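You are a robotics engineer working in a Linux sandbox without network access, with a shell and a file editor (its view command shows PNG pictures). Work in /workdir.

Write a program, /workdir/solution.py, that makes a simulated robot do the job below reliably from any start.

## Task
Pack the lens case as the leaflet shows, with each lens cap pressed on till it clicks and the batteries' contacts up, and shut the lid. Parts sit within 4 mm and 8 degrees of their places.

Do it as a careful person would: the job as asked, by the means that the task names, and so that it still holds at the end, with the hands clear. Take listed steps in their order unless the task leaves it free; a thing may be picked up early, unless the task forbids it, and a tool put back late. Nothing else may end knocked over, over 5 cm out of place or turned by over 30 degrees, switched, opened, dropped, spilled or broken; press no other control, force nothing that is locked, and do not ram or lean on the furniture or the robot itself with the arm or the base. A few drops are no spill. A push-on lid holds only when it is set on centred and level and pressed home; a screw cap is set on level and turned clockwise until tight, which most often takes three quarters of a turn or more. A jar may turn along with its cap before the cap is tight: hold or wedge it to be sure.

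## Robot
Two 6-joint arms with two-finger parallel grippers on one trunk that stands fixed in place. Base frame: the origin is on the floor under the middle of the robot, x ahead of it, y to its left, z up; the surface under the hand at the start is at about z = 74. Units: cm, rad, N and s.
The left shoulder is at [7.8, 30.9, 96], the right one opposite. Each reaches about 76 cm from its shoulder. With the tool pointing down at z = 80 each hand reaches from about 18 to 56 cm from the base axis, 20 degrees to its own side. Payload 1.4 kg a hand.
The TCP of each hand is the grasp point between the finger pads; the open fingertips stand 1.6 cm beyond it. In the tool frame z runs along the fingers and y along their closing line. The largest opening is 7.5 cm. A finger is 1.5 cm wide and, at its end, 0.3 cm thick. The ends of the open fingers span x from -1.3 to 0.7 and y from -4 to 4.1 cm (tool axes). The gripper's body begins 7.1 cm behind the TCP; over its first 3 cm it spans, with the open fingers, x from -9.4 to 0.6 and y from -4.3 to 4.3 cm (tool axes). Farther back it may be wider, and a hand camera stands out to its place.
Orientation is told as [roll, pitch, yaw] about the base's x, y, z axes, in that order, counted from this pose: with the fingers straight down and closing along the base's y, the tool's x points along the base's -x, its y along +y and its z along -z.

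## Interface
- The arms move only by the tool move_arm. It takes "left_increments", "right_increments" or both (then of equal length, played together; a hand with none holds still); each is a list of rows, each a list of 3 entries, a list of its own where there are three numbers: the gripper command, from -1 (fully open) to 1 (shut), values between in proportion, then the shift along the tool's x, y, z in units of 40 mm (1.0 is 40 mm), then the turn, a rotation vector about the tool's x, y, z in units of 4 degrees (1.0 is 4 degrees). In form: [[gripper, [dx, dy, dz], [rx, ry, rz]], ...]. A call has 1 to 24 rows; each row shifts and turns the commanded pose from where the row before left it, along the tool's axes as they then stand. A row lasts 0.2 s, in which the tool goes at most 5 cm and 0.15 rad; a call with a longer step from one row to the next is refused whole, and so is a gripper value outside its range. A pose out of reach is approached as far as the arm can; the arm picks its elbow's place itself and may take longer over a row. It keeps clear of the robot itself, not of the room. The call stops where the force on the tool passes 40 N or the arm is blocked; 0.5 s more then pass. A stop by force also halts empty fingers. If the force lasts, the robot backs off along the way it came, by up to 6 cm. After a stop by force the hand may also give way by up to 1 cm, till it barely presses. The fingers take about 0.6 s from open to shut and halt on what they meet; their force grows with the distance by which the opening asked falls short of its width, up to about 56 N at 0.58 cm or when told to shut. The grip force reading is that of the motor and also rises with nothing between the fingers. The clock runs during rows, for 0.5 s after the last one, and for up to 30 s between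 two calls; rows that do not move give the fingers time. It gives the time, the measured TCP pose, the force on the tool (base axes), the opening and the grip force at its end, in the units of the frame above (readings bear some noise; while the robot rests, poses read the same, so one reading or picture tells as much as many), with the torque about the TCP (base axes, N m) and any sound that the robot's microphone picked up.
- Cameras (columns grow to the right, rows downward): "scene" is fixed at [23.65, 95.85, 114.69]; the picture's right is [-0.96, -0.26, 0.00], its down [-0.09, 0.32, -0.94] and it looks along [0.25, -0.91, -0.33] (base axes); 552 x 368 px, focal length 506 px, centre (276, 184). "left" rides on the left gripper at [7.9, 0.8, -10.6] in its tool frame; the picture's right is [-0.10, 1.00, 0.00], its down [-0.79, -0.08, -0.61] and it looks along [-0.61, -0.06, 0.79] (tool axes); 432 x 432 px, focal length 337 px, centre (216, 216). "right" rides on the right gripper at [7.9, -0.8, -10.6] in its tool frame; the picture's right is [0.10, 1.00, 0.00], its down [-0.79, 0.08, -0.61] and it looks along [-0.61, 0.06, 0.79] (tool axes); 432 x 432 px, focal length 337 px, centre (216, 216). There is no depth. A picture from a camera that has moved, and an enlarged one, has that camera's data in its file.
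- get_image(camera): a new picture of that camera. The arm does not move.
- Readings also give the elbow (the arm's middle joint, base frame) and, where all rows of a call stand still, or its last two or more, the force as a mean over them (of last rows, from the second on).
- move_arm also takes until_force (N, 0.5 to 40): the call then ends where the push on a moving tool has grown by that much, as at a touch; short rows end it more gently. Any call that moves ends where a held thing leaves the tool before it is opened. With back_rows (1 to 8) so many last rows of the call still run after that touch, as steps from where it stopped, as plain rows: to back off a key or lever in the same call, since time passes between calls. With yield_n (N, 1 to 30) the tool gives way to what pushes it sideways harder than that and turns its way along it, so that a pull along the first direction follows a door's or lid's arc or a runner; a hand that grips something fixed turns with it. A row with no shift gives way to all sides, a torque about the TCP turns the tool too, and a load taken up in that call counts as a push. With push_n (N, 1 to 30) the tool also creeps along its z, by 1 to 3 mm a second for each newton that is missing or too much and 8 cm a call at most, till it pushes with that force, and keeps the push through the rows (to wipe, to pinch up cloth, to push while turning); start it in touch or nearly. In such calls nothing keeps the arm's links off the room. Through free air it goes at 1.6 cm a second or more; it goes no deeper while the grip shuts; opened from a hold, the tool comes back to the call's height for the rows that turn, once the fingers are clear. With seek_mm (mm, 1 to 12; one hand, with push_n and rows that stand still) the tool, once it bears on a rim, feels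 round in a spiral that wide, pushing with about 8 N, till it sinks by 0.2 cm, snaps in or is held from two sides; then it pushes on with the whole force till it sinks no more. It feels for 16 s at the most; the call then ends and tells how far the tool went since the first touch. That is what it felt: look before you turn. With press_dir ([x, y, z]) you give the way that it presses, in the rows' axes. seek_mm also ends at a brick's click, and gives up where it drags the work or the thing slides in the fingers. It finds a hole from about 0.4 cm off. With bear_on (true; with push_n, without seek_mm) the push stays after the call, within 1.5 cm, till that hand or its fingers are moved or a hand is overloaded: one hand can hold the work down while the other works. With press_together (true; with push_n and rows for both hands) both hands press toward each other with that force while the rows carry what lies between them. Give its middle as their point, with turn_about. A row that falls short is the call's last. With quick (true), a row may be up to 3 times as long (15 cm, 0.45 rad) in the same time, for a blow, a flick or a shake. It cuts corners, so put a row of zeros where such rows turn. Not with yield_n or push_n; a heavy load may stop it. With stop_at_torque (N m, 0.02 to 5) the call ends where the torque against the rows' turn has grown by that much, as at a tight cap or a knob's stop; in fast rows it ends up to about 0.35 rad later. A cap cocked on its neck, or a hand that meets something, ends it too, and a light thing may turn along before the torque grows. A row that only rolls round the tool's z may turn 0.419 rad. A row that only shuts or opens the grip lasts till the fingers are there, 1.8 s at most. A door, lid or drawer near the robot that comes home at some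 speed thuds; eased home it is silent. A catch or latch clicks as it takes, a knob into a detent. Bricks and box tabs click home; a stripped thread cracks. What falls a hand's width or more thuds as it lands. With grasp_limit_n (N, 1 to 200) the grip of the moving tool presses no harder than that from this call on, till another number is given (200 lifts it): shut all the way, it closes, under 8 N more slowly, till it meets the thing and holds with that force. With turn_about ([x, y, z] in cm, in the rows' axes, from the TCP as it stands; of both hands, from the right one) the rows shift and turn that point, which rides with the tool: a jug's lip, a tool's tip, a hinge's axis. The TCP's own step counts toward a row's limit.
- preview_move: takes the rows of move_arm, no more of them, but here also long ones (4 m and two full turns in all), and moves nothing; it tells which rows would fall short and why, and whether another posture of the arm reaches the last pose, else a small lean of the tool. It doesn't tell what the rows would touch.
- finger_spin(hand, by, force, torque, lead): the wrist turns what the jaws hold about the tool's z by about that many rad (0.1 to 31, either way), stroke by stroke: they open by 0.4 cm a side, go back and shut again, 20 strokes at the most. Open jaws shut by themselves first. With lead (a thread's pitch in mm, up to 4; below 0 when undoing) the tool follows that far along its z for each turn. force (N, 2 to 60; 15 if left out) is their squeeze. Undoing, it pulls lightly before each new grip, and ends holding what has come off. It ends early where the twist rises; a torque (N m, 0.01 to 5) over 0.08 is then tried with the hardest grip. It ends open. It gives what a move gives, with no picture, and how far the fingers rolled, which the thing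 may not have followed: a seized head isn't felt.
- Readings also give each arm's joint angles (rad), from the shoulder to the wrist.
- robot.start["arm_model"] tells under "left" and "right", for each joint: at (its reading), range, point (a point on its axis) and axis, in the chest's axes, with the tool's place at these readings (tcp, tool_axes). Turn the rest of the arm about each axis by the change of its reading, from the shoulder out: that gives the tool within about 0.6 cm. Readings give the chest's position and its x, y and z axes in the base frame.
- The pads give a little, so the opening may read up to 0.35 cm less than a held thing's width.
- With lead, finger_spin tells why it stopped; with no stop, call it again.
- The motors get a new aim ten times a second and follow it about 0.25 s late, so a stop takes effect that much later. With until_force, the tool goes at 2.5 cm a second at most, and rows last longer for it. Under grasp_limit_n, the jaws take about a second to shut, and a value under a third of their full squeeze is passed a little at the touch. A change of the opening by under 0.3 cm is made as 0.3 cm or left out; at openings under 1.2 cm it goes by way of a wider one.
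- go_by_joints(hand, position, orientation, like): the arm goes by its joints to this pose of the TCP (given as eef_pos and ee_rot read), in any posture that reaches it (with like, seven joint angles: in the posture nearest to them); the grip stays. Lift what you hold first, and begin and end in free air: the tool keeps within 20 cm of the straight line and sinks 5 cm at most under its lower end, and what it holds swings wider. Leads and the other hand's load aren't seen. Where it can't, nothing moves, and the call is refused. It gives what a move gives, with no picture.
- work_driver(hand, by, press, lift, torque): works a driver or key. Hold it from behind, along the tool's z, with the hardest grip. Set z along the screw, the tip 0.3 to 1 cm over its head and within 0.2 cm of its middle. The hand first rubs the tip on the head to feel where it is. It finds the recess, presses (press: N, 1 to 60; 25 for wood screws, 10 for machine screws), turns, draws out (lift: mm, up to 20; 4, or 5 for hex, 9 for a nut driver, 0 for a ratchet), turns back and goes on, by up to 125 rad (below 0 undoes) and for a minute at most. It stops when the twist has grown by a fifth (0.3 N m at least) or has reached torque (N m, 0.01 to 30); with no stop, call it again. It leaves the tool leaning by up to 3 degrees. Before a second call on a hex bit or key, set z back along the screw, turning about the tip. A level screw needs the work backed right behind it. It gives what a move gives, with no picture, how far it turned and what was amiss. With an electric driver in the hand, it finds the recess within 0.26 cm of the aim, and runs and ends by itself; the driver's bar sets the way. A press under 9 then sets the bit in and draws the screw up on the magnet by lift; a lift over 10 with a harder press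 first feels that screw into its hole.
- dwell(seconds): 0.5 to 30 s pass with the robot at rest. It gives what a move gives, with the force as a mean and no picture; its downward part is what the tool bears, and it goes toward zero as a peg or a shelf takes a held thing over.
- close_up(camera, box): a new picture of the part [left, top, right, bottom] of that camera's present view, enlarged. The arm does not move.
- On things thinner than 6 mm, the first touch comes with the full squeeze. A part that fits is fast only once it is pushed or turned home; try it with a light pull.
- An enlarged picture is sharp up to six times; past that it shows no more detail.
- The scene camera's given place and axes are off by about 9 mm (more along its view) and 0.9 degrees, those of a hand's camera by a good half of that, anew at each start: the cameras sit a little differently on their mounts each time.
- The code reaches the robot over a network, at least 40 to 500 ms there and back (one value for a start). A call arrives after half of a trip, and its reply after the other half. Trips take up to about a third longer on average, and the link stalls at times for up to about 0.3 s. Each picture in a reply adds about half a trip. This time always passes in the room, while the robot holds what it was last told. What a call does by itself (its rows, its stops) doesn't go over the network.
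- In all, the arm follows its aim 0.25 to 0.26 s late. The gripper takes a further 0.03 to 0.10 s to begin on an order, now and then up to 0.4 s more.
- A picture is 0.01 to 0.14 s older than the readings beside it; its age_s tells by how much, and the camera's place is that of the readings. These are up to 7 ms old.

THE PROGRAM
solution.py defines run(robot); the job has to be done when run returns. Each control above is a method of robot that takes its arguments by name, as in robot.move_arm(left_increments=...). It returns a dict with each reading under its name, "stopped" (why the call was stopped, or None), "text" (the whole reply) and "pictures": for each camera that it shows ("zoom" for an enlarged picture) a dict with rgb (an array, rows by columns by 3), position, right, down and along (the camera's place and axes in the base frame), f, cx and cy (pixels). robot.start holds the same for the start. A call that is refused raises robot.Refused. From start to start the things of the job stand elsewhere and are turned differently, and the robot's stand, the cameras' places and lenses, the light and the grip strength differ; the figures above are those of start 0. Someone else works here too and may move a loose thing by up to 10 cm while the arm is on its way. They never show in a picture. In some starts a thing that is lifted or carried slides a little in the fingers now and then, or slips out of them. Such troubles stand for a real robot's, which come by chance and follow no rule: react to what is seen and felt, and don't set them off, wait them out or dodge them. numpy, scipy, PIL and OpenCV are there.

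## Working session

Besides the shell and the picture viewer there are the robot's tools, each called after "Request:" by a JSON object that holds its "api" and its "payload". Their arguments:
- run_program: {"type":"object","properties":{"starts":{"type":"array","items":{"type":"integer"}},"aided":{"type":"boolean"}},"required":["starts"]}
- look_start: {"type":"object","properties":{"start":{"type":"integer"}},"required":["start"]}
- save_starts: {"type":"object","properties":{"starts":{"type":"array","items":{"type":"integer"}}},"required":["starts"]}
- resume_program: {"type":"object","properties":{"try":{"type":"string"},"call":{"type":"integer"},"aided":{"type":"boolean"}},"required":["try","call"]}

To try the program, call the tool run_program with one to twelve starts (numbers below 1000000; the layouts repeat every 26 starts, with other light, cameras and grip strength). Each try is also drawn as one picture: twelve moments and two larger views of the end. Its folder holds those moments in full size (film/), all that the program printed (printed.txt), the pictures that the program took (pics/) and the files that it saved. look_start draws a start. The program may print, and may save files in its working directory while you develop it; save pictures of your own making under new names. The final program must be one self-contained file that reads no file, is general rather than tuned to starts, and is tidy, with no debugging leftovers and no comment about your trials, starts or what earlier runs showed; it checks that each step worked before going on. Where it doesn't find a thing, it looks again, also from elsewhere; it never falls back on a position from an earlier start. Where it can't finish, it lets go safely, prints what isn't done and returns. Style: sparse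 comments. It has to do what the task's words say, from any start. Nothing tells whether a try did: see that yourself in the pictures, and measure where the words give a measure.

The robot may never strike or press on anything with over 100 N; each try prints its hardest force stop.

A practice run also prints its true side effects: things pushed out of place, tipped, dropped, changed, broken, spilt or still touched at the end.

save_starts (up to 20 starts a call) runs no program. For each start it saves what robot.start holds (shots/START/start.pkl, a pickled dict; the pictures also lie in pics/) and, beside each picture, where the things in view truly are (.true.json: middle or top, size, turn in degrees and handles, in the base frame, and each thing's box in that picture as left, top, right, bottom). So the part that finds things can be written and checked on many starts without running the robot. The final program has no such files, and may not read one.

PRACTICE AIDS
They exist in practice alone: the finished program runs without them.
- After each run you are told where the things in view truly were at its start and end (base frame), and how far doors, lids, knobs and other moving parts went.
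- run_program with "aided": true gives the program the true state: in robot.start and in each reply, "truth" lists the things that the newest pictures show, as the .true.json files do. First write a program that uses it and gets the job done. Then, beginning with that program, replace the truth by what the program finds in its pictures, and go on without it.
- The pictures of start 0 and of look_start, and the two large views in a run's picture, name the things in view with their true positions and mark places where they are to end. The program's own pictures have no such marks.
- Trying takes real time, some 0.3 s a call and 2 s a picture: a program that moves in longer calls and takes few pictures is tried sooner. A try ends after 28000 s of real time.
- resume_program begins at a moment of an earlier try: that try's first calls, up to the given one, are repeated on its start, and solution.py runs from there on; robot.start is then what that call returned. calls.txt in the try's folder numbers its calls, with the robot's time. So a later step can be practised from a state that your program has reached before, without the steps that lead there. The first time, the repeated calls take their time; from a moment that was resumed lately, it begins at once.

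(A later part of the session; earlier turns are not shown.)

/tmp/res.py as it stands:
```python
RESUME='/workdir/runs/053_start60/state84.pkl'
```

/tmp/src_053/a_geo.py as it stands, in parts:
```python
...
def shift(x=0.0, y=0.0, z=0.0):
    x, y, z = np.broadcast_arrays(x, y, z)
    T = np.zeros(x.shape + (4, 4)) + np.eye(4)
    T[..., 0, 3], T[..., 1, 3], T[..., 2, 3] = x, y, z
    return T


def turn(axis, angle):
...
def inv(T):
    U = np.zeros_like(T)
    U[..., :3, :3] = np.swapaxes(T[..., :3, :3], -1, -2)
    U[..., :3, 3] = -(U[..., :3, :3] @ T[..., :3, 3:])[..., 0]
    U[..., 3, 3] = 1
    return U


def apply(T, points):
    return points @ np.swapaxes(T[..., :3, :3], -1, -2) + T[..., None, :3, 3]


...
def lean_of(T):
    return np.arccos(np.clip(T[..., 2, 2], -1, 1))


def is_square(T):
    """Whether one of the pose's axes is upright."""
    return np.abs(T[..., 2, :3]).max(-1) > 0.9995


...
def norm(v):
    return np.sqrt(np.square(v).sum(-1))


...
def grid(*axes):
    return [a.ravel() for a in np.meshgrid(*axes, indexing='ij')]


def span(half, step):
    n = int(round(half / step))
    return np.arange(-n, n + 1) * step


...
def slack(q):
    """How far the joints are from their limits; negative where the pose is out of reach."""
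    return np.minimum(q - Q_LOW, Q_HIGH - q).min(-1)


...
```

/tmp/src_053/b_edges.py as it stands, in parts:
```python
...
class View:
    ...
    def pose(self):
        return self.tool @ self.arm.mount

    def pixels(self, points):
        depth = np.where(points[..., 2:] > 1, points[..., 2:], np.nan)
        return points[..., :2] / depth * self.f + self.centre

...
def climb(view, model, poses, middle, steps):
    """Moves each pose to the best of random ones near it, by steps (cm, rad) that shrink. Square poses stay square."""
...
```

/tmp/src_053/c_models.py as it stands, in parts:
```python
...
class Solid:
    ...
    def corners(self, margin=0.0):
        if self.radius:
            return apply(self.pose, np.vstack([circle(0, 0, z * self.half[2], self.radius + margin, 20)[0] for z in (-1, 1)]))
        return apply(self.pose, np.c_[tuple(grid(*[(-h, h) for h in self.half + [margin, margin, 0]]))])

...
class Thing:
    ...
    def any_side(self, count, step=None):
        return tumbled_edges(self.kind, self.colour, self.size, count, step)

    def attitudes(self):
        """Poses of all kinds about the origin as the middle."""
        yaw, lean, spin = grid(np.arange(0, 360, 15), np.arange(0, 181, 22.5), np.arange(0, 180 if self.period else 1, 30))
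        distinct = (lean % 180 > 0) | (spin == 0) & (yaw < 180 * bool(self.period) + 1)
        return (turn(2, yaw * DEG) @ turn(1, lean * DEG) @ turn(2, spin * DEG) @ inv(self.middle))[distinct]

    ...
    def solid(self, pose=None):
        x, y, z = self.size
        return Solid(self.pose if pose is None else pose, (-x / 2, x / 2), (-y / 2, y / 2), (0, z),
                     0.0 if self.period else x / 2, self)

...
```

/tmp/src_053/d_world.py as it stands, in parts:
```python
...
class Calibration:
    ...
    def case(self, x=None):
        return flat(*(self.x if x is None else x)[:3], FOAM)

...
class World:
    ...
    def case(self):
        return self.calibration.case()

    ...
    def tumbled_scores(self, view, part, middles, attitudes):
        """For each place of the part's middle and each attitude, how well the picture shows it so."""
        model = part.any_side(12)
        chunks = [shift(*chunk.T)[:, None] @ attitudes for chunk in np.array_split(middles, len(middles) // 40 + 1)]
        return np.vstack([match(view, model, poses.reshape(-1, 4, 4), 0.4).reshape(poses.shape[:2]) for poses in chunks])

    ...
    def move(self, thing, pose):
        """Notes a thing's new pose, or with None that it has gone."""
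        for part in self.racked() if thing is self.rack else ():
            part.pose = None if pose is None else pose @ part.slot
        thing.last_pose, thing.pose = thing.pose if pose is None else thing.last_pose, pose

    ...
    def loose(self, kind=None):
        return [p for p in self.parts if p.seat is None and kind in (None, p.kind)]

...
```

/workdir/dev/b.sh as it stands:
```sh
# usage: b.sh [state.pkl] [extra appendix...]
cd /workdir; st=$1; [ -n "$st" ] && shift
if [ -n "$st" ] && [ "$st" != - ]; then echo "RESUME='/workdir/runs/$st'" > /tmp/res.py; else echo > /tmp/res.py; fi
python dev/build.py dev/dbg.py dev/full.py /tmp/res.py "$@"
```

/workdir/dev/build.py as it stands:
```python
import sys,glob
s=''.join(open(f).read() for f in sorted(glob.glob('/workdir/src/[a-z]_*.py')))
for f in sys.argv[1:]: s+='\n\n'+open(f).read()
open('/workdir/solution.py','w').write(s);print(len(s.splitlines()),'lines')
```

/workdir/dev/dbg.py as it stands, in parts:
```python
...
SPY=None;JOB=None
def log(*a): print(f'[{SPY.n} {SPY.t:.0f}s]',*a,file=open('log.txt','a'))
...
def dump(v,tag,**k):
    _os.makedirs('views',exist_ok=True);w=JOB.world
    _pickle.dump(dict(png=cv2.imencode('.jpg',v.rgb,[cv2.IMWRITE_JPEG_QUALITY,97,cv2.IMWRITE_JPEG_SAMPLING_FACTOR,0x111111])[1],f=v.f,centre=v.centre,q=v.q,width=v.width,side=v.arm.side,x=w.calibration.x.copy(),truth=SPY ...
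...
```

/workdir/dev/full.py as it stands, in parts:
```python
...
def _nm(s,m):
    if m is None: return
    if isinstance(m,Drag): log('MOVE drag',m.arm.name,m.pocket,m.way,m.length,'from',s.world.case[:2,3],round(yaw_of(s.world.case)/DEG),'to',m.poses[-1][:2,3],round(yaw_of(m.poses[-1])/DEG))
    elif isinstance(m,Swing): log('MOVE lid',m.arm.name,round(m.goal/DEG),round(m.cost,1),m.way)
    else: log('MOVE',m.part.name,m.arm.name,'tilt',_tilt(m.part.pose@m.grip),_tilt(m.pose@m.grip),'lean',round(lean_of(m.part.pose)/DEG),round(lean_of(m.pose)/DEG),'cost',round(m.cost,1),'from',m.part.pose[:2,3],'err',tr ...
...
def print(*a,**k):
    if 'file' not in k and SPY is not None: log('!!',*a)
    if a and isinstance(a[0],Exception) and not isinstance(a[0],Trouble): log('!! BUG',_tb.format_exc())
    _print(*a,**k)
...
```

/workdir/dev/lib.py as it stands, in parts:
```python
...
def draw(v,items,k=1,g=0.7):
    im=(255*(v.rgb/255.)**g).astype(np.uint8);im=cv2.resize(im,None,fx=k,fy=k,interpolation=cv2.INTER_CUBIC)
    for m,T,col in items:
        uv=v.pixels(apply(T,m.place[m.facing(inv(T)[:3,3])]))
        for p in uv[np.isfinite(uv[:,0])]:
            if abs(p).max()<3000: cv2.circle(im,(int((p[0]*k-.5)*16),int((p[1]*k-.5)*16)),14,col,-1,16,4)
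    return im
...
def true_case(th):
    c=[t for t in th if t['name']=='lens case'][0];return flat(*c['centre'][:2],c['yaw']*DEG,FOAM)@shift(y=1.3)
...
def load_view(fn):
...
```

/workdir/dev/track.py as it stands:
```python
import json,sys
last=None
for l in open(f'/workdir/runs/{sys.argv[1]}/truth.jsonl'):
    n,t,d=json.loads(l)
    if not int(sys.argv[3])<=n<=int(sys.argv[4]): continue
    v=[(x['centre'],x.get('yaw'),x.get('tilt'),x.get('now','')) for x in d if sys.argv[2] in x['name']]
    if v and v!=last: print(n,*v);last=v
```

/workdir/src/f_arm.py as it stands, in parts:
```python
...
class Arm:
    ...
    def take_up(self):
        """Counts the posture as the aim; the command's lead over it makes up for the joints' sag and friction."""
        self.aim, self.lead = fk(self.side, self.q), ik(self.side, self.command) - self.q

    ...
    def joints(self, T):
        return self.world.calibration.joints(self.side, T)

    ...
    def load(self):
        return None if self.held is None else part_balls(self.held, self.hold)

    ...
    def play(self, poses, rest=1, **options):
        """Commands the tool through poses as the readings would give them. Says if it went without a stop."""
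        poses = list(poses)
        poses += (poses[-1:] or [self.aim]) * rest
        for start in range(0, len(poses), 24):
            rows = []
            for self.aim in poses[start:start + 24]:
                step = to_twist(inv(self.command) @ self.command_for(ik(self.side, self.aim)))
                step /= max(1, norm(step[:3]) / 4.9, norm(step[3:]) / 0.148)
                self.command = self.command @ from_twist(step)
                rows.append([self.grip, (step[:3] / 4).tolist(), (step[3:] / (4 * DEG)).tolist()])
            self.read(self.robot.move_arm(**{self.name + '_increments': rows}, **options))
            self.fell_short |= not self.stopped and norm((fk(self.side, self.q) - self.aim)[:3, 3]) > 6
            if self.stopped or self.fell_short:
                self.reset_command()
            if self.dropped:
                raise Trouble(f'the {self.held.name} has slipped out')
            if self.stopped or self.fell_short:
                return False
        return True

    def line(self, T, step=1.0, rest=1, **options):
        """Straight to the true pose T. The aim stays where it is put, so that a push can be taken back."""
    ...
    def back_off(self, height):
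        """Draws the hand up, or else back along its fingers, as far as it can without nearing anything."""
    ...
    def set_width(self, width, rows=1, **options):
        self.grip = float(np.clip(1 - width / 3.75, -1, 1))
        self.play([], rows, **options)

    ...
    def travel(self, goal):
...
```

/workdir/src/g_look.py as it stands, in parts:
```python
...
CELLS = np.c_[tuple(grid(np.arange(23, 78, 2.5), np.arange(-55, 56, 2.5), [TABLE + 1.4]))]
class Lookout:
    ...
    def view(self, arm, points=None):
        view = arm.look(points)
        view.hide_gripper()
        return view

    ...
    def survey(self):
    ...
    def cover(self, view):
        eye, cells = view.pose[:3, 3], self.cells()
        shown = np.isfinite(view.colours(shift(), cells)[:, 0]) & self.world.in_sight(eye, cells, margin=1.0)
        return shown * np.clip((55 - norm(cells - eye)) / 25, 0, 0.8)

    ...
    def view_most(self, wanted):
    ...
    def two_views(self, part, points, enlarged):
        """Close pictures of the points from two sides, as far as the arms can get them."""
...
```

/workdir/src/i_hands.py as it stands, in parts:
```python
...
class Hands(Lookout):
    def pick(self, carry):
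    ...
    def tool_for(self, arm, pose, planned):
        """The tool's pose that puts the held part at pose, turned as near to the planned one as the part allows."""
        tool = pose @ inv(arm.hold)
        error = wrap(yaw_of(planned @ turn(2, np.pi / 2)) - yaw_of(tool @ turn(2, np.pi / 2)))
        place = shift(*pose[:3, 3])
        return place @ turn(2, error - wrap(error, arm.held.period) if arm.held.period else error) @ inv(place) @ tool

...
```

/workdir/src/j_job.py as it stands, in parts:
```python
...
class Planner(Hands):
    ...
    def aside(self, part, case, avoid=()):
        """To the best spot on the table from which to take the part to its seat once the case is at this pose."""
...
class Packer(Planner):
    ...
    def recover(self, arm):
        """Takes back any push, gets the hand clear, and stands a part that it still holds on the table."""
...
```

View /workdir/view/a.png

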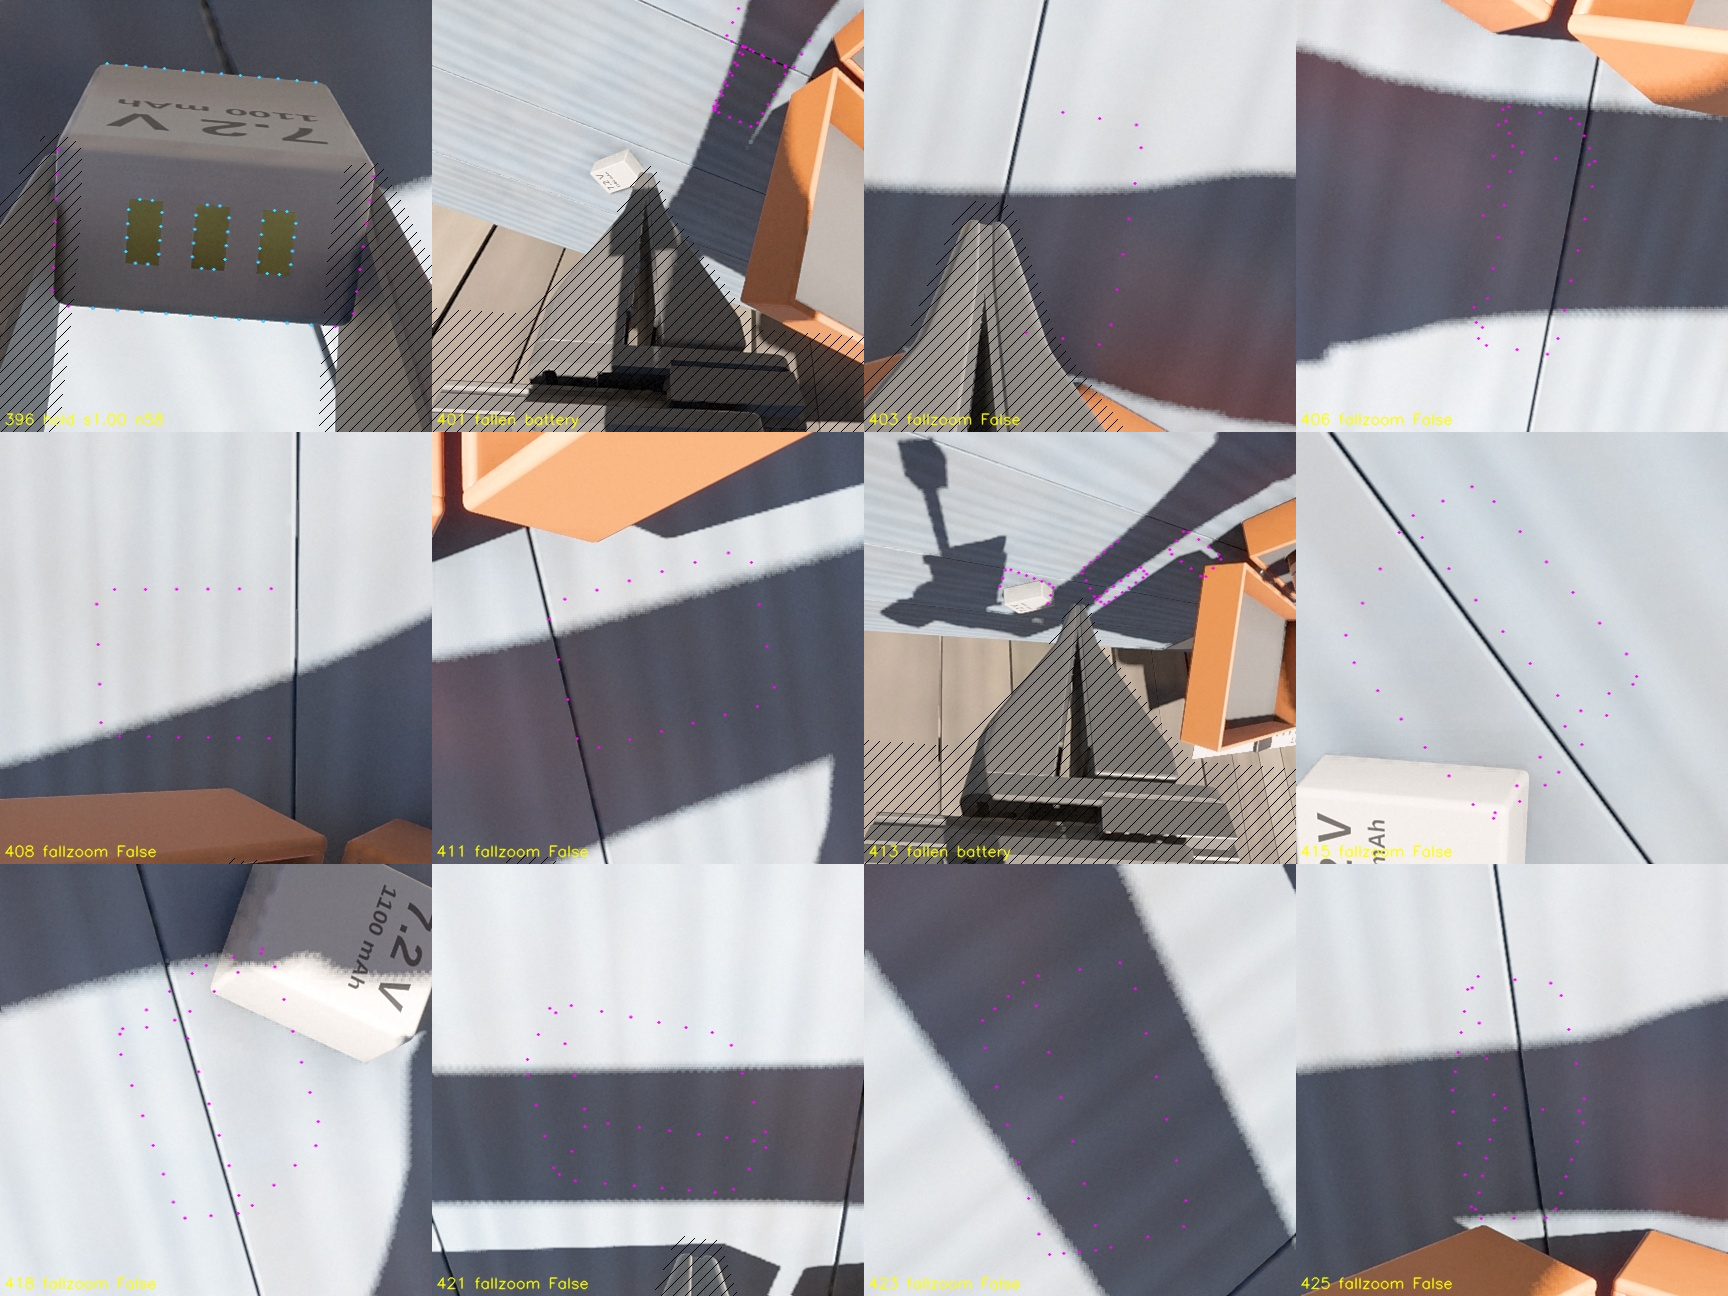

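```bash
cd /workdir; grep -h "has slipped out" runs/0[3-5]*/log.txt | sed 's/.*the //' | sort | uniq -c; echo; grep -l "has slipped" runs/0[3-5]*/log.txt | while read f; do echo "$f: $(grep 'has slipped' $f | sed 's/.*!! the //;s/ has slipped out//' | tr '\n' ',') $(grep -E 'packed and shut|Not done' $f | cut -c1-60)"; done; grep -c "sightings battery" runs/*/log.txt | grep -v ":0"; grep -c "sightings .* filter" runs/*/log.txt | grep -v ":0"; cat src/b_edges.py
```

```text
      7 battery has slipped out
      1 blue filter has slipped out
      1 green cap has slipped out
      3 green lens has slipped out
      2 grey filter has slipped out
      2 orange filter has slipped out
      2 red cap has slipped out
      1 red lens has slipped out
      1 white cap has slipped out
      3 white lens has slipped out
      1 yellow cap has slipped out
      4 yellow lens has slipped out

runs/031_start8/log.txt: white lens, 
runs/033_start5/log.txt: red lens,yellow lens,green lens,white lens,red cap,yellow cap,green cap,white cap,orange filter,blue filter,grey filter,battery,battery, 
runs/034_start21/log.txt: battery, 
runs/036_start17/log.txt: battery, 
runs/037_start1/log.txt: white lens,green lens,red cap, 
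runs/043_start25/log.txt: orange filter,battery,grey filter, [321 700s] !! Not done: pack the red lens, pack the yellow l
runs/050_start51/log.txt: yellow lens, [534 998s] !! The case is packed and shut.
runs/051_start55/log.txt: battery, [500 1061s] !! The case is packed and shut.
runs/053_start68/log.txt: battery, [446 991s] !! Not done: pack the battery, shut the lid
runs/053_start76/log.txt: yellow lens, [499 989s] !! The case is packed and shut.
runs/053_start78/log.txt: green lens,yellow lens, [637 1398s] !! Not done: pack the red lens, pack the yellow 
runs/039_start2/log.txt:4
runs/043_start25/log.txt:1
runs/051_start55/log.txt:2
runs/053_start68/log.txt:3
runs/039_start2/log.txt:17
runs/043_start25/log.txt:11


# Pictures, and models made of edge points that are matched against them.

def lookup(image, u, v):
    u, v = np.atleast_2d(u - 0.5).astype(np.float32), np.atleast_2d(v - 0.5).astype(np.float32)
    return cv2.remap(image, u, v, cv2.INTER_LINEAR, borderValue=(np.nan,) * 4)


class View:
    """A hand camera's picture as log colour; what the gripper hides is NaN."""

    def __init__(self, picture, arm):
        self.arm, self.q, self.width = arm, arm.q.copy(), arm.width
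        self.f, self.centre = picture['f'], np.array([picture['cx'], picture['cy']])
        rgb = np.asarray(picture['rgb'], np.float32)
        self.size = np.array(rgb.shape[1::-1])
        self.log = cv2.GaussianBlur(np.log((rgb + 12) / (330 - rgb)), (0, 0), 0.7)

    @property
    def tool(self):
        return self.arm.tool_at(self.q)

    @property
    def pose(self):
        return self.tool @ self.arm.mount

    def pixels(self, points):
        depth = np.where(points[..., 2:] > 1, points[..., 2:], np.nan)
        return points[..., :2] / depth * self.f + self.centre

    def hide(self, corners, margin):
        """Blanks the outline of a convex body whose corners are given in the camera's frame."""
        points = corners[:, :2] / np.maximum(corners[:, 2:], 0.5) * self.f + self.centre
        hull = cv2.convexHull(np.clip(points, -2e4, 2e4).astype(np.int32))
        mask = np.zeros(self.log.shape[:2], np.uint8)
        cv2.fillConvexPoly(mask, hull, 1)
        cv2.polylines(mask, [hull], True, 1, max(1, int(2 * margin * self.f)))
        self.log[mask > 0] = np.nan

    def hide_gripper(self, margin=0.012):
        for hull in gripper_hulls(self.width):
            self.hide(apply(inv(self.arm.mount), hull), margin)

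    def without(self, solids):
        view = copy.copy(self)
        view.log = self.log.copy()
        for solid in solids:
            view.hide(apply(inv(self.pose), solid.corners()), 0.01)
        return view

    def colours(self, T, points):
        """Log colour at points of a model whose pose in the world is T."""
        uv = np.nan_to_num(self.pixels(apply(inv(self.pose) @ T, points)), nan=-9)
        chunks = [lookup(self.log, *uv[k:k + 30000].T)[0] for k in range(0, len(uv), 30000)]
        return np.vstack(chunks + [np.zeros((0, 3))])


class Edges:
    """Each point has a place, a tangent, a way outward, a face that must be seen, one that must not,
    and the colour step expected from outside to inside (zero where any step will do)."""

    def __init__(self, *pieces):
        self.rows = np.vstack(pieces)
        self.place, self.tangent, self.out, self.front, self.back, self.step = np.split(self.rows, 6, 1)

    def moved(self, T):
        return edge_rows(apply(T, self.place), *[v @ T[:3, :3].T for v in (self.tangent, self.out, self.front, self.back)],
                         self.step)

    def facing(self, eye):
        ray = unit(eye[..., None, :] - self.place)
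        return ((ray * self.front).sum(-1) > 0.12) & ((ray * self.back).sum(-1) <= 0.05)


def edge_rows(*columns):
    return np.hstack(np.broadcast_arrays(*[np.atleast_2d(c) for c in columns]))


def circle(x, y, z, radius, count):
    a = np.arange(count) * 2 * np.pi / count
    out = np.c_[np.cos(a), np.sin(a), 0 * a]
    return out * radius + [x, y, z], np.cross(EZ, out), out


def oblong(x, y, z, length, width, spacing):
    parts = []
    for out, half, across in ((EX, length, width), (EY, width, length)):
        count = max(1, int(round(across / spacing)))
        along = (np.arange(count)[:, None] + 0.5 - count / 2) / count * (across - 0.1)
        for sign in (1, -1):
            tangent = np.cross(EZ, sign * out)
            parts.append(edge_rows([x, y, z] + sign * out * half / 2 + along * tangent, tangent, sign * out))
    return np.split(np.vstack(parts), 3, 1)


def marking(curve, step):
    return edge_rows(*curve, EZ, 0 * EZ, unit(step))


def top_edge(curve, step):
    place, tangent, out = curve
    return edge_rows(place, tangent, unit(out + EZ), EZ, out, unit(step))


def side_edge(curve, step, inside=1):
    """A level line on an upright face; inside is +1 where the inside lies above it."""
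    place, tangent, out = curve
    return edge_rows(place, tangent, inside * unit(out - EZ), out, 0 * EZ, unit(step))


def match(view, model, poses, gap):
    """For each pose in the world, how well the picture shows the model's steps, from -1 to 1."""
    if not len(poses):
        return np.zeros(0)
    channels, which = np.unique(model.step, axis=0, return_inverse=True)
    blur = max(0.3, 0.4 * gap * view.f / np.median(norm(poses[::17, :3, 3] - view.pose[:3, 3])))
    images = [cv2.GaussianBlur(view.log @ c.astype(np.float32) if c.any() else view.log, (0, 0), blur) for c in channels]
    lens = np.array([[view.f, 0, view.centre[0], 0], [0, view.f, view.centre[1], 0], [0, 0, 1, 0]])
    sums = []
    for start in range(0, len(poses), 2000):
        T = inv(view.pose) @ poses[start:start + 2000]
        P, eye = (lens @ T).astype(np.float32), inv(T)[:, :3, 3]
        eye = (eye / norm(eye)[:, None]).astype(np.float32)
        total, count, due = np.zeros((3, len(T)))
        for k, image in enumerate(images):
            pick = which.ravel() == k
            sides = []
            for sign in (-1, 1):
                X = np.c_[model.place[pick] + sign * gap * model.out[pick], np.ones(pick.sum())].T.astype(np.float32)
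                depth = 1 / np.maximum(P[:, 2] @ X, 1e-3)
                sides.append(lookup(image, P[:, 0] @ X * depth, P[:, 1] @ X * depth))
            step = sides[0] - sides[1] if image.ndim == 2 else 0.6 * norm(sides[0] - sides[1]) - 0.05
            facing = (eye @ model.front[pick].T.astype(np.float32) > 0.12) \
                & (eye @ model.back[pick].T.astype(np.float32) <= 0.05)
            seen = facing & (step == step)
            total += np.where(seen, np.clip(step * 3.3, -1, 1), 0).sum(1)
            count += seen.sum(1)
            due += facing.sum(1)
        sums.append([total, count, due])
    total, count, due = np.hstack(sums)
    return total / (0.65 * count + 0.35 * np.maximum(due, 0.8 * due.max()) + 1e-6)


def find_edges(view, model, T, reach):
    """Looks up to reach (cm) across each edge of the model, posed at T in the camera's frame."""
    index = np.flatnonzero(model.facing(inv(T)[:3, 3]))
    X = apply(T, model.place[index])
    uv = view.pixels(X)
    along = unit(view.pixels(X + 0.01 * model.tangent[index] @ T[:3, :3].T) - uv)
    normal = np.c_[-along[:, 1], along[:, 0]]
    normal *= np.sign(((view.pixels(X + 0.01 * model.out[index] @ T[:3, :3].T) - uv) * normal).sum(1))[:, None]
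    keep = np.all((uv > 0) & (uv < view.size), 1) & np.isfinite(normal[:, 0])
    index, X, uv, normal = index[keep], X[keep], uv[keep], normal[keep]
    if not len(index):
        return index, uv, normal, np.zeros(0, bool)
    pixels = np.maximum(reach * view.f / X[:, 2], 2.0)
    pitch = np.maximum(pixels / 14, 0.5)
    offsets = np.arange(-17, 18) * pitch[:, None]
    line = lookup(view.log, uv[:, :1] + offsets * normal[:, :1], uv[:, 1:] + offsets * normal[:, 1:])
    step, offsets = line[:, :-4] - line[:, 4:], offsets[:, 3:-3]
    clear = np.isfinite(step[:, 11:20, 0]).all(1)
    step = np.nan_to_num(step)
    size, wanted = norm(step), model.step[index]
    strength = np.where(wanted.any(1)[:, None], (step * wanted[:, None]).sum(2), size)
    before, peak, after = strength[:, :-2], strength[:, 1:-1], strength[:, 2:]
    chroma = np.abs(wanted.sum(1))[:, None] < 0.9
    good = (peak >= before) & (peak > after) & (peak > 0.09) & (np.abs(offsets) <= pixels[:, None]) \
        & (peak > np.where(chroma, 0.15, 0.6) * size[:, 1:-1])
    merit = good * np.sqrt(np.abs(peak)) * np.exp(-0.7 * (offsets / pixels[:, None]) ** 2)
    at = np.arange(len(index)), merit.argmax(1)
    fine = 0.5 * (before[at] - after[at]) / np.minimum(before[at] - 2 * peak[at] + after[at], -1e-6)
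    found = uv + (offsets[at] + np.clip(fine, -1, 1) * pitch)[:, None] * normal
    return index[clear], found[clear], normal[clear], good[at][clear]


class Fit:
    """Moves a model from the pose T (camera frame) onto the picture's edges. The pose is expected at
    prior, with the covariance doubt along and about the model's axes."""

    def __init__(self, view, model, T, reaches, doubt, prior=None):
        prior, firmness = T if prior is None else prior, np.linalg.inv(doubt)
        self.info = np.zeros((6, 6))
        for reach in reaches:
            self.support, self.count, self.seen, self.index = 0.0, 0, 0.0, []
            index, found, normal, good = find_edges(view, model, T, reach)
            if good.sum() < 6:
                break
            place, found, normal = model.place[index[good]], found[good], normal[good]
            for _ in range(3):
                X = apply(T, place)
                scale = view.f / X[:, 2]
                error = np.nan_to_num(((found - view.pixels(X)) * normal).sum(1), nan=99)
                push = np.c_[normal, -(normal * X[:, :2]).sum(1) / X[:, 2]] * scale[:, None] @ T[:3, :3]
                J = np.c_[push, np.cross(place, push)]
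                weight = 0.5 / (np.maximum(reach * scale / 3, 0.6) ** 2 + error ** 2)
                self.info = J.T @ (J * weight[:, None])
                pull = J.T @ (weight * error) - firmness @ to_twist(inv(prior) @ T)
                T = T @ from_twist(np.linalg.solve(self.info + firmness, pull))
            self.index = index[good][np.abs(error) < np.maximum(0.05 * scale, 0.9)]
            self.count = len(self.index)
            self.support = self.count / len(index)
            self.seen = len(index) / max(1, model.facing(inv(T)[:3, 3]).sum())
        self.pose, self.world = T, view.pose @ T
        self.doubt = np.linalg.inv(self.info + firmness)


def doubt(*sigma):
    return np.diag(np.square(sigma))


def outer_doubt(T, *sigma):
    """The same for a model at the pose T, given along and about the outer frame's axes."""
    R = np.kron(np.eye(2), T[:3, :3])
    return R.T @ doubt(*sigma) @ R


def climb(view, model, poses, middle, steps):
    """Moves each pose to the best of random ones near it, by steps (cm, rad) that shrink. Square poses stay square."""
    for move, swing in steps:
        twists = RANDOM.normal(size=(80, 6)) * np.repeat([move, swing], 3) * np.linspace(0, 1.5, 80)[:, None]
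        changes = np.where(is_square(poses)[:, None, None, None], from_twist(twists * [1, 1, 1, 0, 0, 1]), from_twist(twists))
        pivots = shift(*(poses @ middle)[:, :3, 3].T)[:, None]
        trials = pivots @ changes @ inv(pivots) @ poses[:, None]
        scores = match(view, model, trials.reshape(-1, 4, 4), 0.8 * move).reshape(len(poses), -1)
        poses = trials[np.arange(len(poses)), scores.argmax(1)]
    return poses, scores.max(1)
```

```bash
cd /workdir; awk '$1>=393 && $1<=400 {print; getline; print}' runs/053_start68/trace.txt | cut -c1-260; python dev/track.py 053_start68 'camera battery' 394 402 | cut -c1-200; cat > dev/t.py <<'EOF'
from lib import *
for f in sorted(glob.glob('/workdir/runs/053_start68/views/*fallen*')):
    d,w,v=load_view(f);print(f[-16:],d['last'][:3,3],d['within'])
EOF
cd dev; python t.py; cd ..; for r in 034_start21 036_start17 051_start55 050_start51 053_start76 053_start78 031_start8; do echo $r; grep -B4 -A3 "left the tool" runs/$r/trace.txt | grep -E "^[0-9]+ |left the tool" | sed 's/ off .*//; s/.*stopped in/   stopped in/; s/; the comm.*//' | head -8; grep -A4 "slipped" runs/$r/log.txt | grep -E "TRUE" | head -1 | cut -c1-250; done
```

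```text
393 731.6 right 1 at [ 61.2  -28.52  79.59] off [0.04 0.14 0.04] F [-0.3 -0.7  0.3] w 5.46 {}
      q [-0.13  1.2   0.77  1.09 -0.28  1.83] lead [ 0.    0.02 -0.01  0.   -0.    0.  ] 
394 734.2 right 6 at [ 61.22 -28.52  79.47] off [ 0.02  0.   -0.12] F [-3.1  0.8  0.1] w 3.74 {}
      q [-0.13  1.2   0.77  1.09 -0.28  1.83] lead [ 0.    0.02 -0.01  0.   -0.   -0.  ] 
395 736.2 right 6 at [ 61.01 -28.44  80.87] off [-0.22  0.08 -1.1 ] F [-3.4  1.1 -0.8] w 3.74 {}
      q [-0.13  1.2   0.71  1.16 -0.28  1.83] lead [ 0.    0.02 -0.01  0.   -0.   -0.  ] 
397 741.4 right 24 at [ 58.16 -31.44  91.32] off [  6.11 -16.76 -13.25] F [ 3.2 -0.6  1. ] w 0.0 {}
      q [-0.17  0.95  0.76  1.37 -0.24  1.95] lead [-0.   -0.   -0.02  0.01 -0.   -0.  ] stopped in row 5 (right hand): the held thing left the tool; the commanded pose is now the measured one
399 743.6 right 2 at [ 58.09 -31.38  91.05] off [-0.07  0.06 -0.27] F [ 2.8 -0.4 -0.4] w 0.0 {}
      q [-0.17  0.96  0.76  1.37 -0.24  1.95] lead [-0. -0.  0. -0.  0.  0.] 
400 749.7 right 22 at [ 46.03 -30.3   94.69] off [ 0.1  -0.05 -0.17] F [1.5 0.4 1. ] w 0.0 {}
      q [ 0.06  0.42  1.44  1.    0.09 -0.27] lead [-0. -0.  0. -0.  0.  0.] 
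394 ([33.6, -11.7, 77.4], -104.0, 0, '') ([61.6, -28.3, 76.6], 155.0, 0, '')
395 ([33.6, -11.7, 77.4], -104.0, 0, '') ([61.4, -28.2, 78.0], 155.0, 1, '')
397 ([33.6, -11.7, 77.4], -104.0, 0, '') ([66.1, -31.4, 75.1], 51.0, 90, '')
/0401_fallen.pkl [ 58.106 -31.177  85.865] 14
/0413_fallen.pkl [ 58.106 -31.177  85.865] 14
/0429_fallen.pkl [ 58.106 -31.177  85.865] 14
034_start21
036_start17
051_start55
423 877.4 right 6 at [ 42.17 -25.85  79.11]
424 879.9 right 7 at [ 42.15 -25.84  81.49]
   stopped in row 7 (right hand): the held thing left the tool
426 882.4 right 2 at [ 42.14 -25.86  81.49]
427 884.7 right 7 at [ 41.96 -25.84  84.22]
[430 890s]   sightings battery [([42.2, -26.0, 76.4], 0), ([42.2, -26.2, 76.6], 180)] TRUE [([48.6, -16.5, 77.4], 0), ([41.9, -25.9, 76.6], 0)]
050_start51
235 462.3 right 6 at [37.05 12.76 79.93]
236 464.8 right 6 at [36.81 12.47 81.63]
   stopped in row 6 (right hand): the held thing left the tool
238 466.6 right 2 at [36.73 12.5  81.58]
239 468.4 right 6 at [36.63 12.38 83.86]
[242 473s]   sightings yellow lens [([37.7, 14.0, 76.5], 0), ([37.7, 13.9, 76.6], 0)] TRUE [([37.7, 13.6, 76.6], 0)]
053_start76
223 439.5 left 6 at [34.89 24.06 79.74]
224 442.9 left 6 at [34.91 23.91 81.89]
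   stopped in row 6 (left hand): the held thing left the tool
226 445.0 left 2 at [34.92 23.95 81.89]
227 447.2 left 7 at [34.8  23.96 84.57]
[230 451s]   sightings yellow lens [([34.5, 24.3, 76.5], 0), ([34.5, 24.3, 76.6], 0), ([28.2, 13.8, 81.0], 111)] TRUE [([34.4, 24.0, 76.6], 0)]
053_start78
264 513.2 left 6 at [42.37 28.17 81.78]
266 516.4 left 21 at [40.83 22.61 89.68]
   stopped in row 4 (left hand): the held thing left the tool
268 518.1 left 2 at [40.83 22.62 89.68]
269 520.7 left 7 at [27.69 14.55 92.88]
338 674.5 right 11 at [ 19.12 -42.42 105.43]
339 678.0 left 10 at [29.69 33.95 82.59]
   stopped in row 9 (left hand): the held thing left the tool
[270 521s]   sightings green lens [([41.2, 27.3, 76.7], 0), ([41.1, 27.3, 76.8], 0)] TRUE [([40.9, 27.0, 76.7], 0)]
031_start8
```

```bash
cd /workdir; sed -n 60,80p dev/lib.py; cat dev/tumble.py dev/drop.py dev/droptest.py | cut -c1-220; cat > dev/t.py <<'EOF'
from lib import *
ims=[]
for f in sorted(glob.glob('/workdir/runs/053_start68/views/*fallen*')):
    d,w,v=load_view(f);p=w.parts[-1]
    mid=np.array([66.1,-31.4,75.1])
    G=w.case@inv(true_case(sum(d['known'].values(),[])));mid=apply(G,mid[None])[0];print(mid)
    att=p.attitudes();att=att[is_square(att)]
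    x,y=grid(span(2,.25),span(2,.25));M=mid+np.c_[x,y,0*x]
    s=w.tumbled_scores(v,p,M,att);i,j=np.unravel_index(s.argmax(),s.shape);T=shift(*M[i])@att[j];print(s.max(),M[i],lean_of(T))
    P,S=climb(v,p.any_side(24),T[None],p.middle,[(0.3, 0.12), (0.2, 0.08), (0.15, 0.06), (0.1, 0.04), (0.08, 0.03), (0.06, 0.02)]);print(S)
    im=draw(v,[(p.any_side(24),inv(v.pose)@P[0],(255,0,255))],4,1);uv=(v.pixels(apply(inv(v.pose),mid[None]))[0]*4).astype(int)
    a=np.clip(uv-250,0,432*4-500);ims.append(im[a[1]:a[1]+500,a[0]:a[0]+500])
cv2.imwrite('/workdir/view/a.png',np.hstack(ims)[...,::-1])
EOF
cd dev; python t.py
```

```text
    w.leaflet=d.get('leaflet')
    a=CalArm('left' if d['side']>0 else 'right',w.calibration);a.q=d['q'];a.width=d['width'];rgb=cv2.imdecode(d['png'],1)
    v=View(dict(f=d['f'],cx=d['centre'][0],cy=d['centre'][1],rgb=rgb),a);v.rgb=rgb;v.hide_gripper();v.n=int(fn.split('/')[-1][:4])
    d['thing']=next((t for t in w.parts+[w.rack] if t.name==d.get('part') and (t.kind!='battery' or 'seat' not in d or np.array_equal(t.seat,d['seat']))),None)
    return d,w,v
def tile(ims,c=4,fn='a'):
    ims=list(ims);c=min(c,len(ims));ims+=[ims[0]*0]*(-len(ims)%c);cv2.imwrite(f'/workdir/view/{fn}.png',np.vstack([np.hstack(ims[i:i+c]) for i in range(0,len(ims),c)])[...,::-1])
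# tumble parts on purpose, then find and right them
TODO=[('cap',2),('filter',1),('battery',1),('battery',2)]
def _pack(s):
    global rests
    s.survey();w=s.world;orig=rests;used=[]
    def attempt(f):
        try: f()
        except Trouble as t:
            print(t);[s.recover(a) for a in s.arms];s.search_missing()
    for kind,k in TODO:
        cand=[p for p in w.loose(kind) if p.pose is not None and p not in used]
        p=min(cand,key=lambda p:min(t.min() for t in s.picks(p,p.pose,s.around(p)).values()));used.append(p)
        log('=== TUMBLE',p.name,k)
        rests=lambda *a:np.roll(orig(*a),-k,axis=-3)
        for _ in range(4):
            if p.pose is None or abs(lean_of(p.pose)-k*np.pi/2)<0.2: break
            was=p.tumbled;p.tumbled=True;c=s.righting(p);p.tumbled=was or p.slot is None
            if not np.isfinite(c.cost): log('INF');break
            s.move=c;_nm(s,c);attempt(lambda:s.carry(c))
        rests=orig
        if p.pose is not None: s.mislay(p,True)
        log('=== FIND',_tt(p));s.search_missing()
        for _ in range(5):
            if p.pose is None or not p.tumbled: break
            c=s.righting(p)
            if not np.isfinite(c.cost): log('INF');break
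            s.move=c;_nm(s,c);attempt(lambda:s.carry(c))
        log('=== RESULT',p.tumbled,_tt(p))
Packer.pack=_pack
# deliberate drops: DROP(part) -> bool is asked at each travel with a held part
_rng=np.random.default_rng(5)
DROP=lambda part:False
_travel=Arm.travel
def _tr(s,goal):
    if s.held is None or not DROP(s.held): return _travel(s,goal)
    def play(poses,*a,**k):
        del s.play
        poses=list(poses);n=int(_rng.integers(2,len(poses)));held=s.held
        s.play(poses[:n],0);P=s.tool@s.hold;s.held=None;s.grip=1-(s.width+1.0)/3.75
        s.play(poses[n:n+2],2);s.grip=1.0;s.play([],5);s.held=held
        log('DROPPED',held.name,'row',n,'of',len(poses),'at',P[:3,3],'lean',round(lean_of(P)/DEG))
        raise Trouble(f'the {held.name} has slipped out')
    s.play=play
    try: return _travel(s,goal)
    finally: s.__dict__.pop('play',None)
Arm.travel=_tr
# drop parts on the way to the case, then find and right them
TODO=['filter','battery','filter','battery']
def _pack(s):
    global DROP
    s.survey();w=s.world;used=[]
    def attempt(f):
        try: f()
        except Trouble as t:
            print(t);[s.recover(a) for a in s.arms];s.search_missing()
    for kind in TODO:
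        cand=[p for p in w.loose(kind) if p.pose is not None and p not in used]
        p=min(cand,key=lambda p:min(t.min() for t in s.picks(p,p.pose,s.around(p)).values()));used.append(p)
        log('=== DROP',p.name)
        c=s.aside(p,w.case)
        if not np.isfinite(c.cost): log('INF');continue
        DROP=lambda part:True
        s.move=c;_nm(s,c);attempt(lambda:s.carry(c))
        DROP=lambda part:False
        log('=== FOUND',p.pose is not None,_tt(p))
        for _ in range(5):
            if p.pose is None or not p.tumbled: break
            c=s.righting(p)
            if not np.isfinite(c.cost): log('INF');break
            s.move=c;_nm(s,c);attempt(lambda:s.carry(c))
        log('=== RESULT',p.tumbled,_tt(p))
Packer.pack=_pack
[ 65.639 -31.541  75.1  ]
0.6785522544625596 [ 65.639 -31.291  75.1  ] 1.5707963267948966
[0.138]
[ 65.639 -31.541  75.1  ]
0.8886534750259998 [ 66.889 -31.041  75.1  ] 1.5707963267948966
[0.413]
[ 65.639 -31.541  75.1  ]
0.883924875370223 [ 67.639 -31.291  75.1  ] 1.5707963267948966
[0.346]
```

View /workdir/view/a.png

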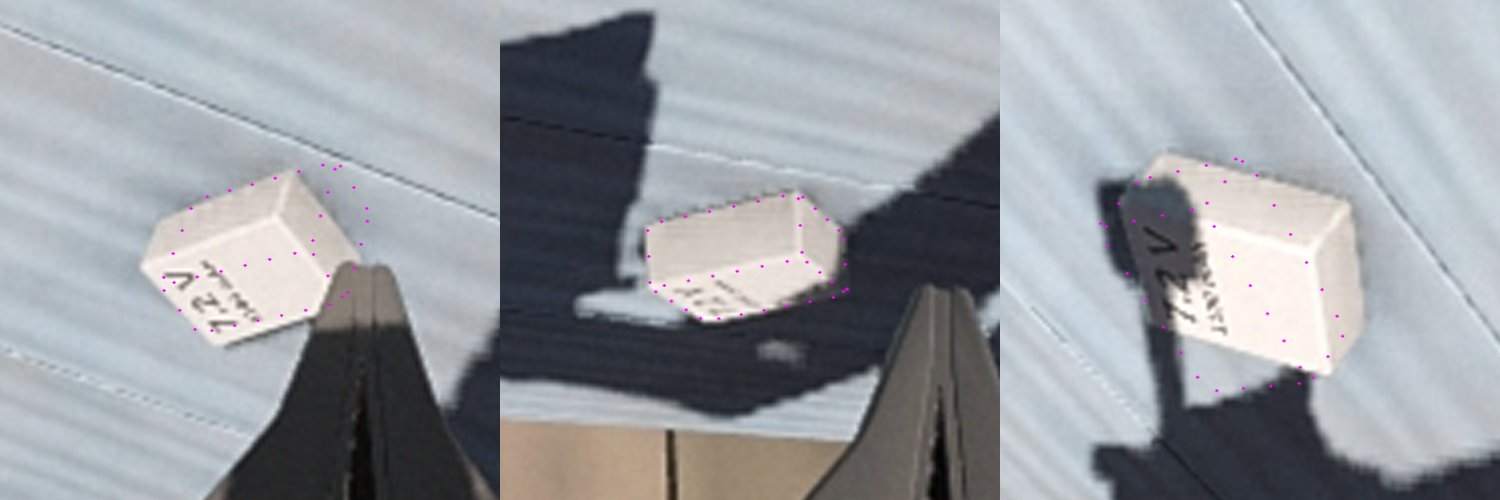

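```bash
cd /workdir/dev; cat > t.py <<'EOF'
from lib import *
d,w,v=load_view('/workdir/runs/053_start68/views/0429_fallen.pkl');print(d['known']['camera battery'])
for r in ('039_start2','043_start25'):
    print(r,[f[-22:-4] for f in sorted(glob.glob(f'/workdir/runs/{r}/views/*fall*')) if pickle.load(open(f,'rb'))['part']=='battery'])
EOF
python t.py; grep -E "===|battery" ../runs/039_start2/log.txt | grep -A14 -E "(TUMBLE|DROP) battery" | cut -c1-220 | head -40; grep -n "def is_square" -A6 ../src/a_geo.py
```

```text
[{'name': 'camera battery', 'centre': [33.6, -11.7, 77.4], 'size': [3.8, 2.2, 5.2], 'yaw': -104.0, 'tilt': 0, 'foot_top_z': [74.8, 80.0]}, {'name': 'camera battery', 'centre': [66.1, -31.4, 75.1], 'size': [3.8, 2.2, 5.2], 'yaw': 51.0, 'tilt': 90, 'foot_top_z': [74.0, 76.2]}]
039_start2 ['/views/0328_fallen', 'iews/0330_fallzoom', 'iews/0332_fallzoom', '/views/0373_fallen', 'iews/0375_fallzoom', 'iews/0377_fallzoom', '/views/0379_fallen', 'iews/0381_fallzoom', 'iews/0384_fallzoom', '/views/0387_fallen', 'iews/0389_fallzoom', 'iews/0392_fallzoom']
043_start25 ['/views/0248_fallen', 'iews/0250_fallzoom', 'iews/0252_fallzoom']
[279 782s] === TUMBLE battery 1
[279 782s] MOVE battery right tilt 0 0 lean 0 0 cost 10.5 from [ 24.24 -41.71] err 0.29 aside [ 44.26 -45.93]
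[297 822s]   refit battery m0.93 s0.99 moved [-0.13  0.02 -0.12]
[297 822s] MOVE battery right tilt 55 35 lean 0 90 cost 5.1 from [ 44.05 -45.98] err 0.39 aside [ 44.22 -42.19]
[300 832s] !! the battery is not where it was thought to be
[303 836s]   search True [('orange filter', 'none'), ('battery', 'none')] leaflet True
[328 922s]   sightings battery [([44.1, -45.9, 76.5], 0), ([44.5, -45.6, 75.0], 0), ([56.1, -48.4, 76.0], 141), ([51.3, -44.3, 75.8], 78)] TRUE [([43.7, -45.9, 76.6], 0), ([59.1, -36.4, 76.6], 0)]
[332 935s]   search True [('battery', 1.76)] leaflet True
[332 935s] MOVE battery right tilt 0 0 lean 180 180 cost 9.5 from [ 44.15 -47.57] err 1.76 aside [30.28  1.75]
[349 972s] MOVE battery left tilt 40 50 lean 180 90 cost 5.0 from [29.71  1.4 ] err 0.13 aside [36.12  4.48]
[368 1014s] !! the battery is not where it was thought to be
[371 1019s]   search True [('battery', 'none')] leaflet True
[373 1023s]   sightings battery [([32.4, 1.0, 76.4], 118), ([37.9, 3.7, 75.5], 149), ([43.6, 3.9, 75.2], 145)] TRUE [([39.5, 3.5, 75.9], 90), ([59.1, -36.4, 76.6], 0)]
[377 1039s]   search True [('battery', 7.52)] leaflet True
[377 1039s] === FIND [([39.5, 3.5, 75.9], 90), ([59.1, -36.4, 76.6], 0)]
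--
[384 1064s] === TUMBLE battery 2
[384 1064s] === FIND [([39.5, 3.5, 75.9], 90), ([59.1, -36.4, 76.6], 0)]
[384 1064s]   search True [('battery', 'none'), ('battery', 0.72)] leaflet True
[387 1082s]   sightings battery [([59.8, -36.0, 76.5], 0), ([61.2, -35.4, 75.1], 180), ([64.8, -34.2, 75.6], 94)] TRUE [([39.5, 3.5, 75.9], 90), ([59.1, -36.4, 76.6], 0)]
[392 1103s]   search True [('battery', 0.72)] leaflet True
[392 1103s] === RESULT False [([39.5, 3.5, 75.9], 90), ([59.1, -36.4, 76.6], 0)]
[394 1109s] !! Not done: pack the red lens, pack the yellow lens, pack the green lens, pack the white lens, pack the red cap, pack the yellow cap, pack the green cap, pack the white cap, pack the orange filter, pack the 
71:def is_square(T):
72-    """Whether one of the pose's axes is upright."""
73-    return np.abs(T[..., 2, :3]).max(-1) > 0.9995
74-
75-
76-def level(T, z):
77-    return flat(T[..., 0, 3], T[..., 1, 3], yaw_of(T), z)
```

```bash
cd /workdir; cat > dev/lying.py <<'EOF'
# lay the batteries down and record pictures of them
def _pack(s):
    s.survey();w=s.world;rng=np.random.default_rng(int(abs(w.case[0,3])*1000))
    for p in w.loose('battery'):
        if p.pose is None: continue
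        try:
            c=s.aside(p,w.case)
            if not np.isfinite(c.cost): log('INF');continue
            s.move=c;_nm(s,c);s.pick(c);a=c.arm
            tool=shift(z=4.5)@s.tool_for(a,c.pose,c.pose@c.grip);a.travel(a.joints(tool))
            opts=[tool@shift(z=2)@turn(1,k*0.7)@shift(z=-2) for k in(1,-1)];T=max(opts,key=lambda T:slack(a.joints(T))+0.3*rng.random())
            a.line(T,1.5);P=a.tool@a.hold;a.held=None;a.set_width(7.5,4);a.take_up();a.back_off(5);w.move(p,None)
            v=s.view(a)
            G=w.case@inv(true_case());t=min(SPY.truth['camera battery'],key=lambda t:norm(np.subtract(t['centre'][:2],P[:2,3])));mid=apply(G,np.array([t['centre']]))[0];log('LIES',t)
            wanted=np.exp(-np.square(norm(CELLS[:,:2]-mid[:2])/11))
            for _ in range(4):
                for v in s.view_most(wanted): wanted*=1-s.cover(v);dump(v,'wide',part='battery',mid=mid,t=t)
            for k in range(2):
                guess=mid+rng.normal(0,0.7,3)*[1,1,0];p.pose=shift(*guess)@inv(p.middle)
                around=guess+np.vstack([np.eye(3),-np.eye(3)])*(norm(p.size)/2+2.2)
                for v in s.two_views(p,p.solid().corners(),around): dump(v,'near',part='battery',mid=mid,t=t,guess=guess)
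            p.pose=shift(*mid)@inv(p.middle);p.size=np.array([6.,6,5.2])
        except Trouble as e:
            print(e);[s.recover(a) for a in s.arms]
    s.withdraw=lambda a:None
Packer.pack=_pack
EOF
bash dev/b.sh - dev/lying.py
```

```text
2725 lines
```

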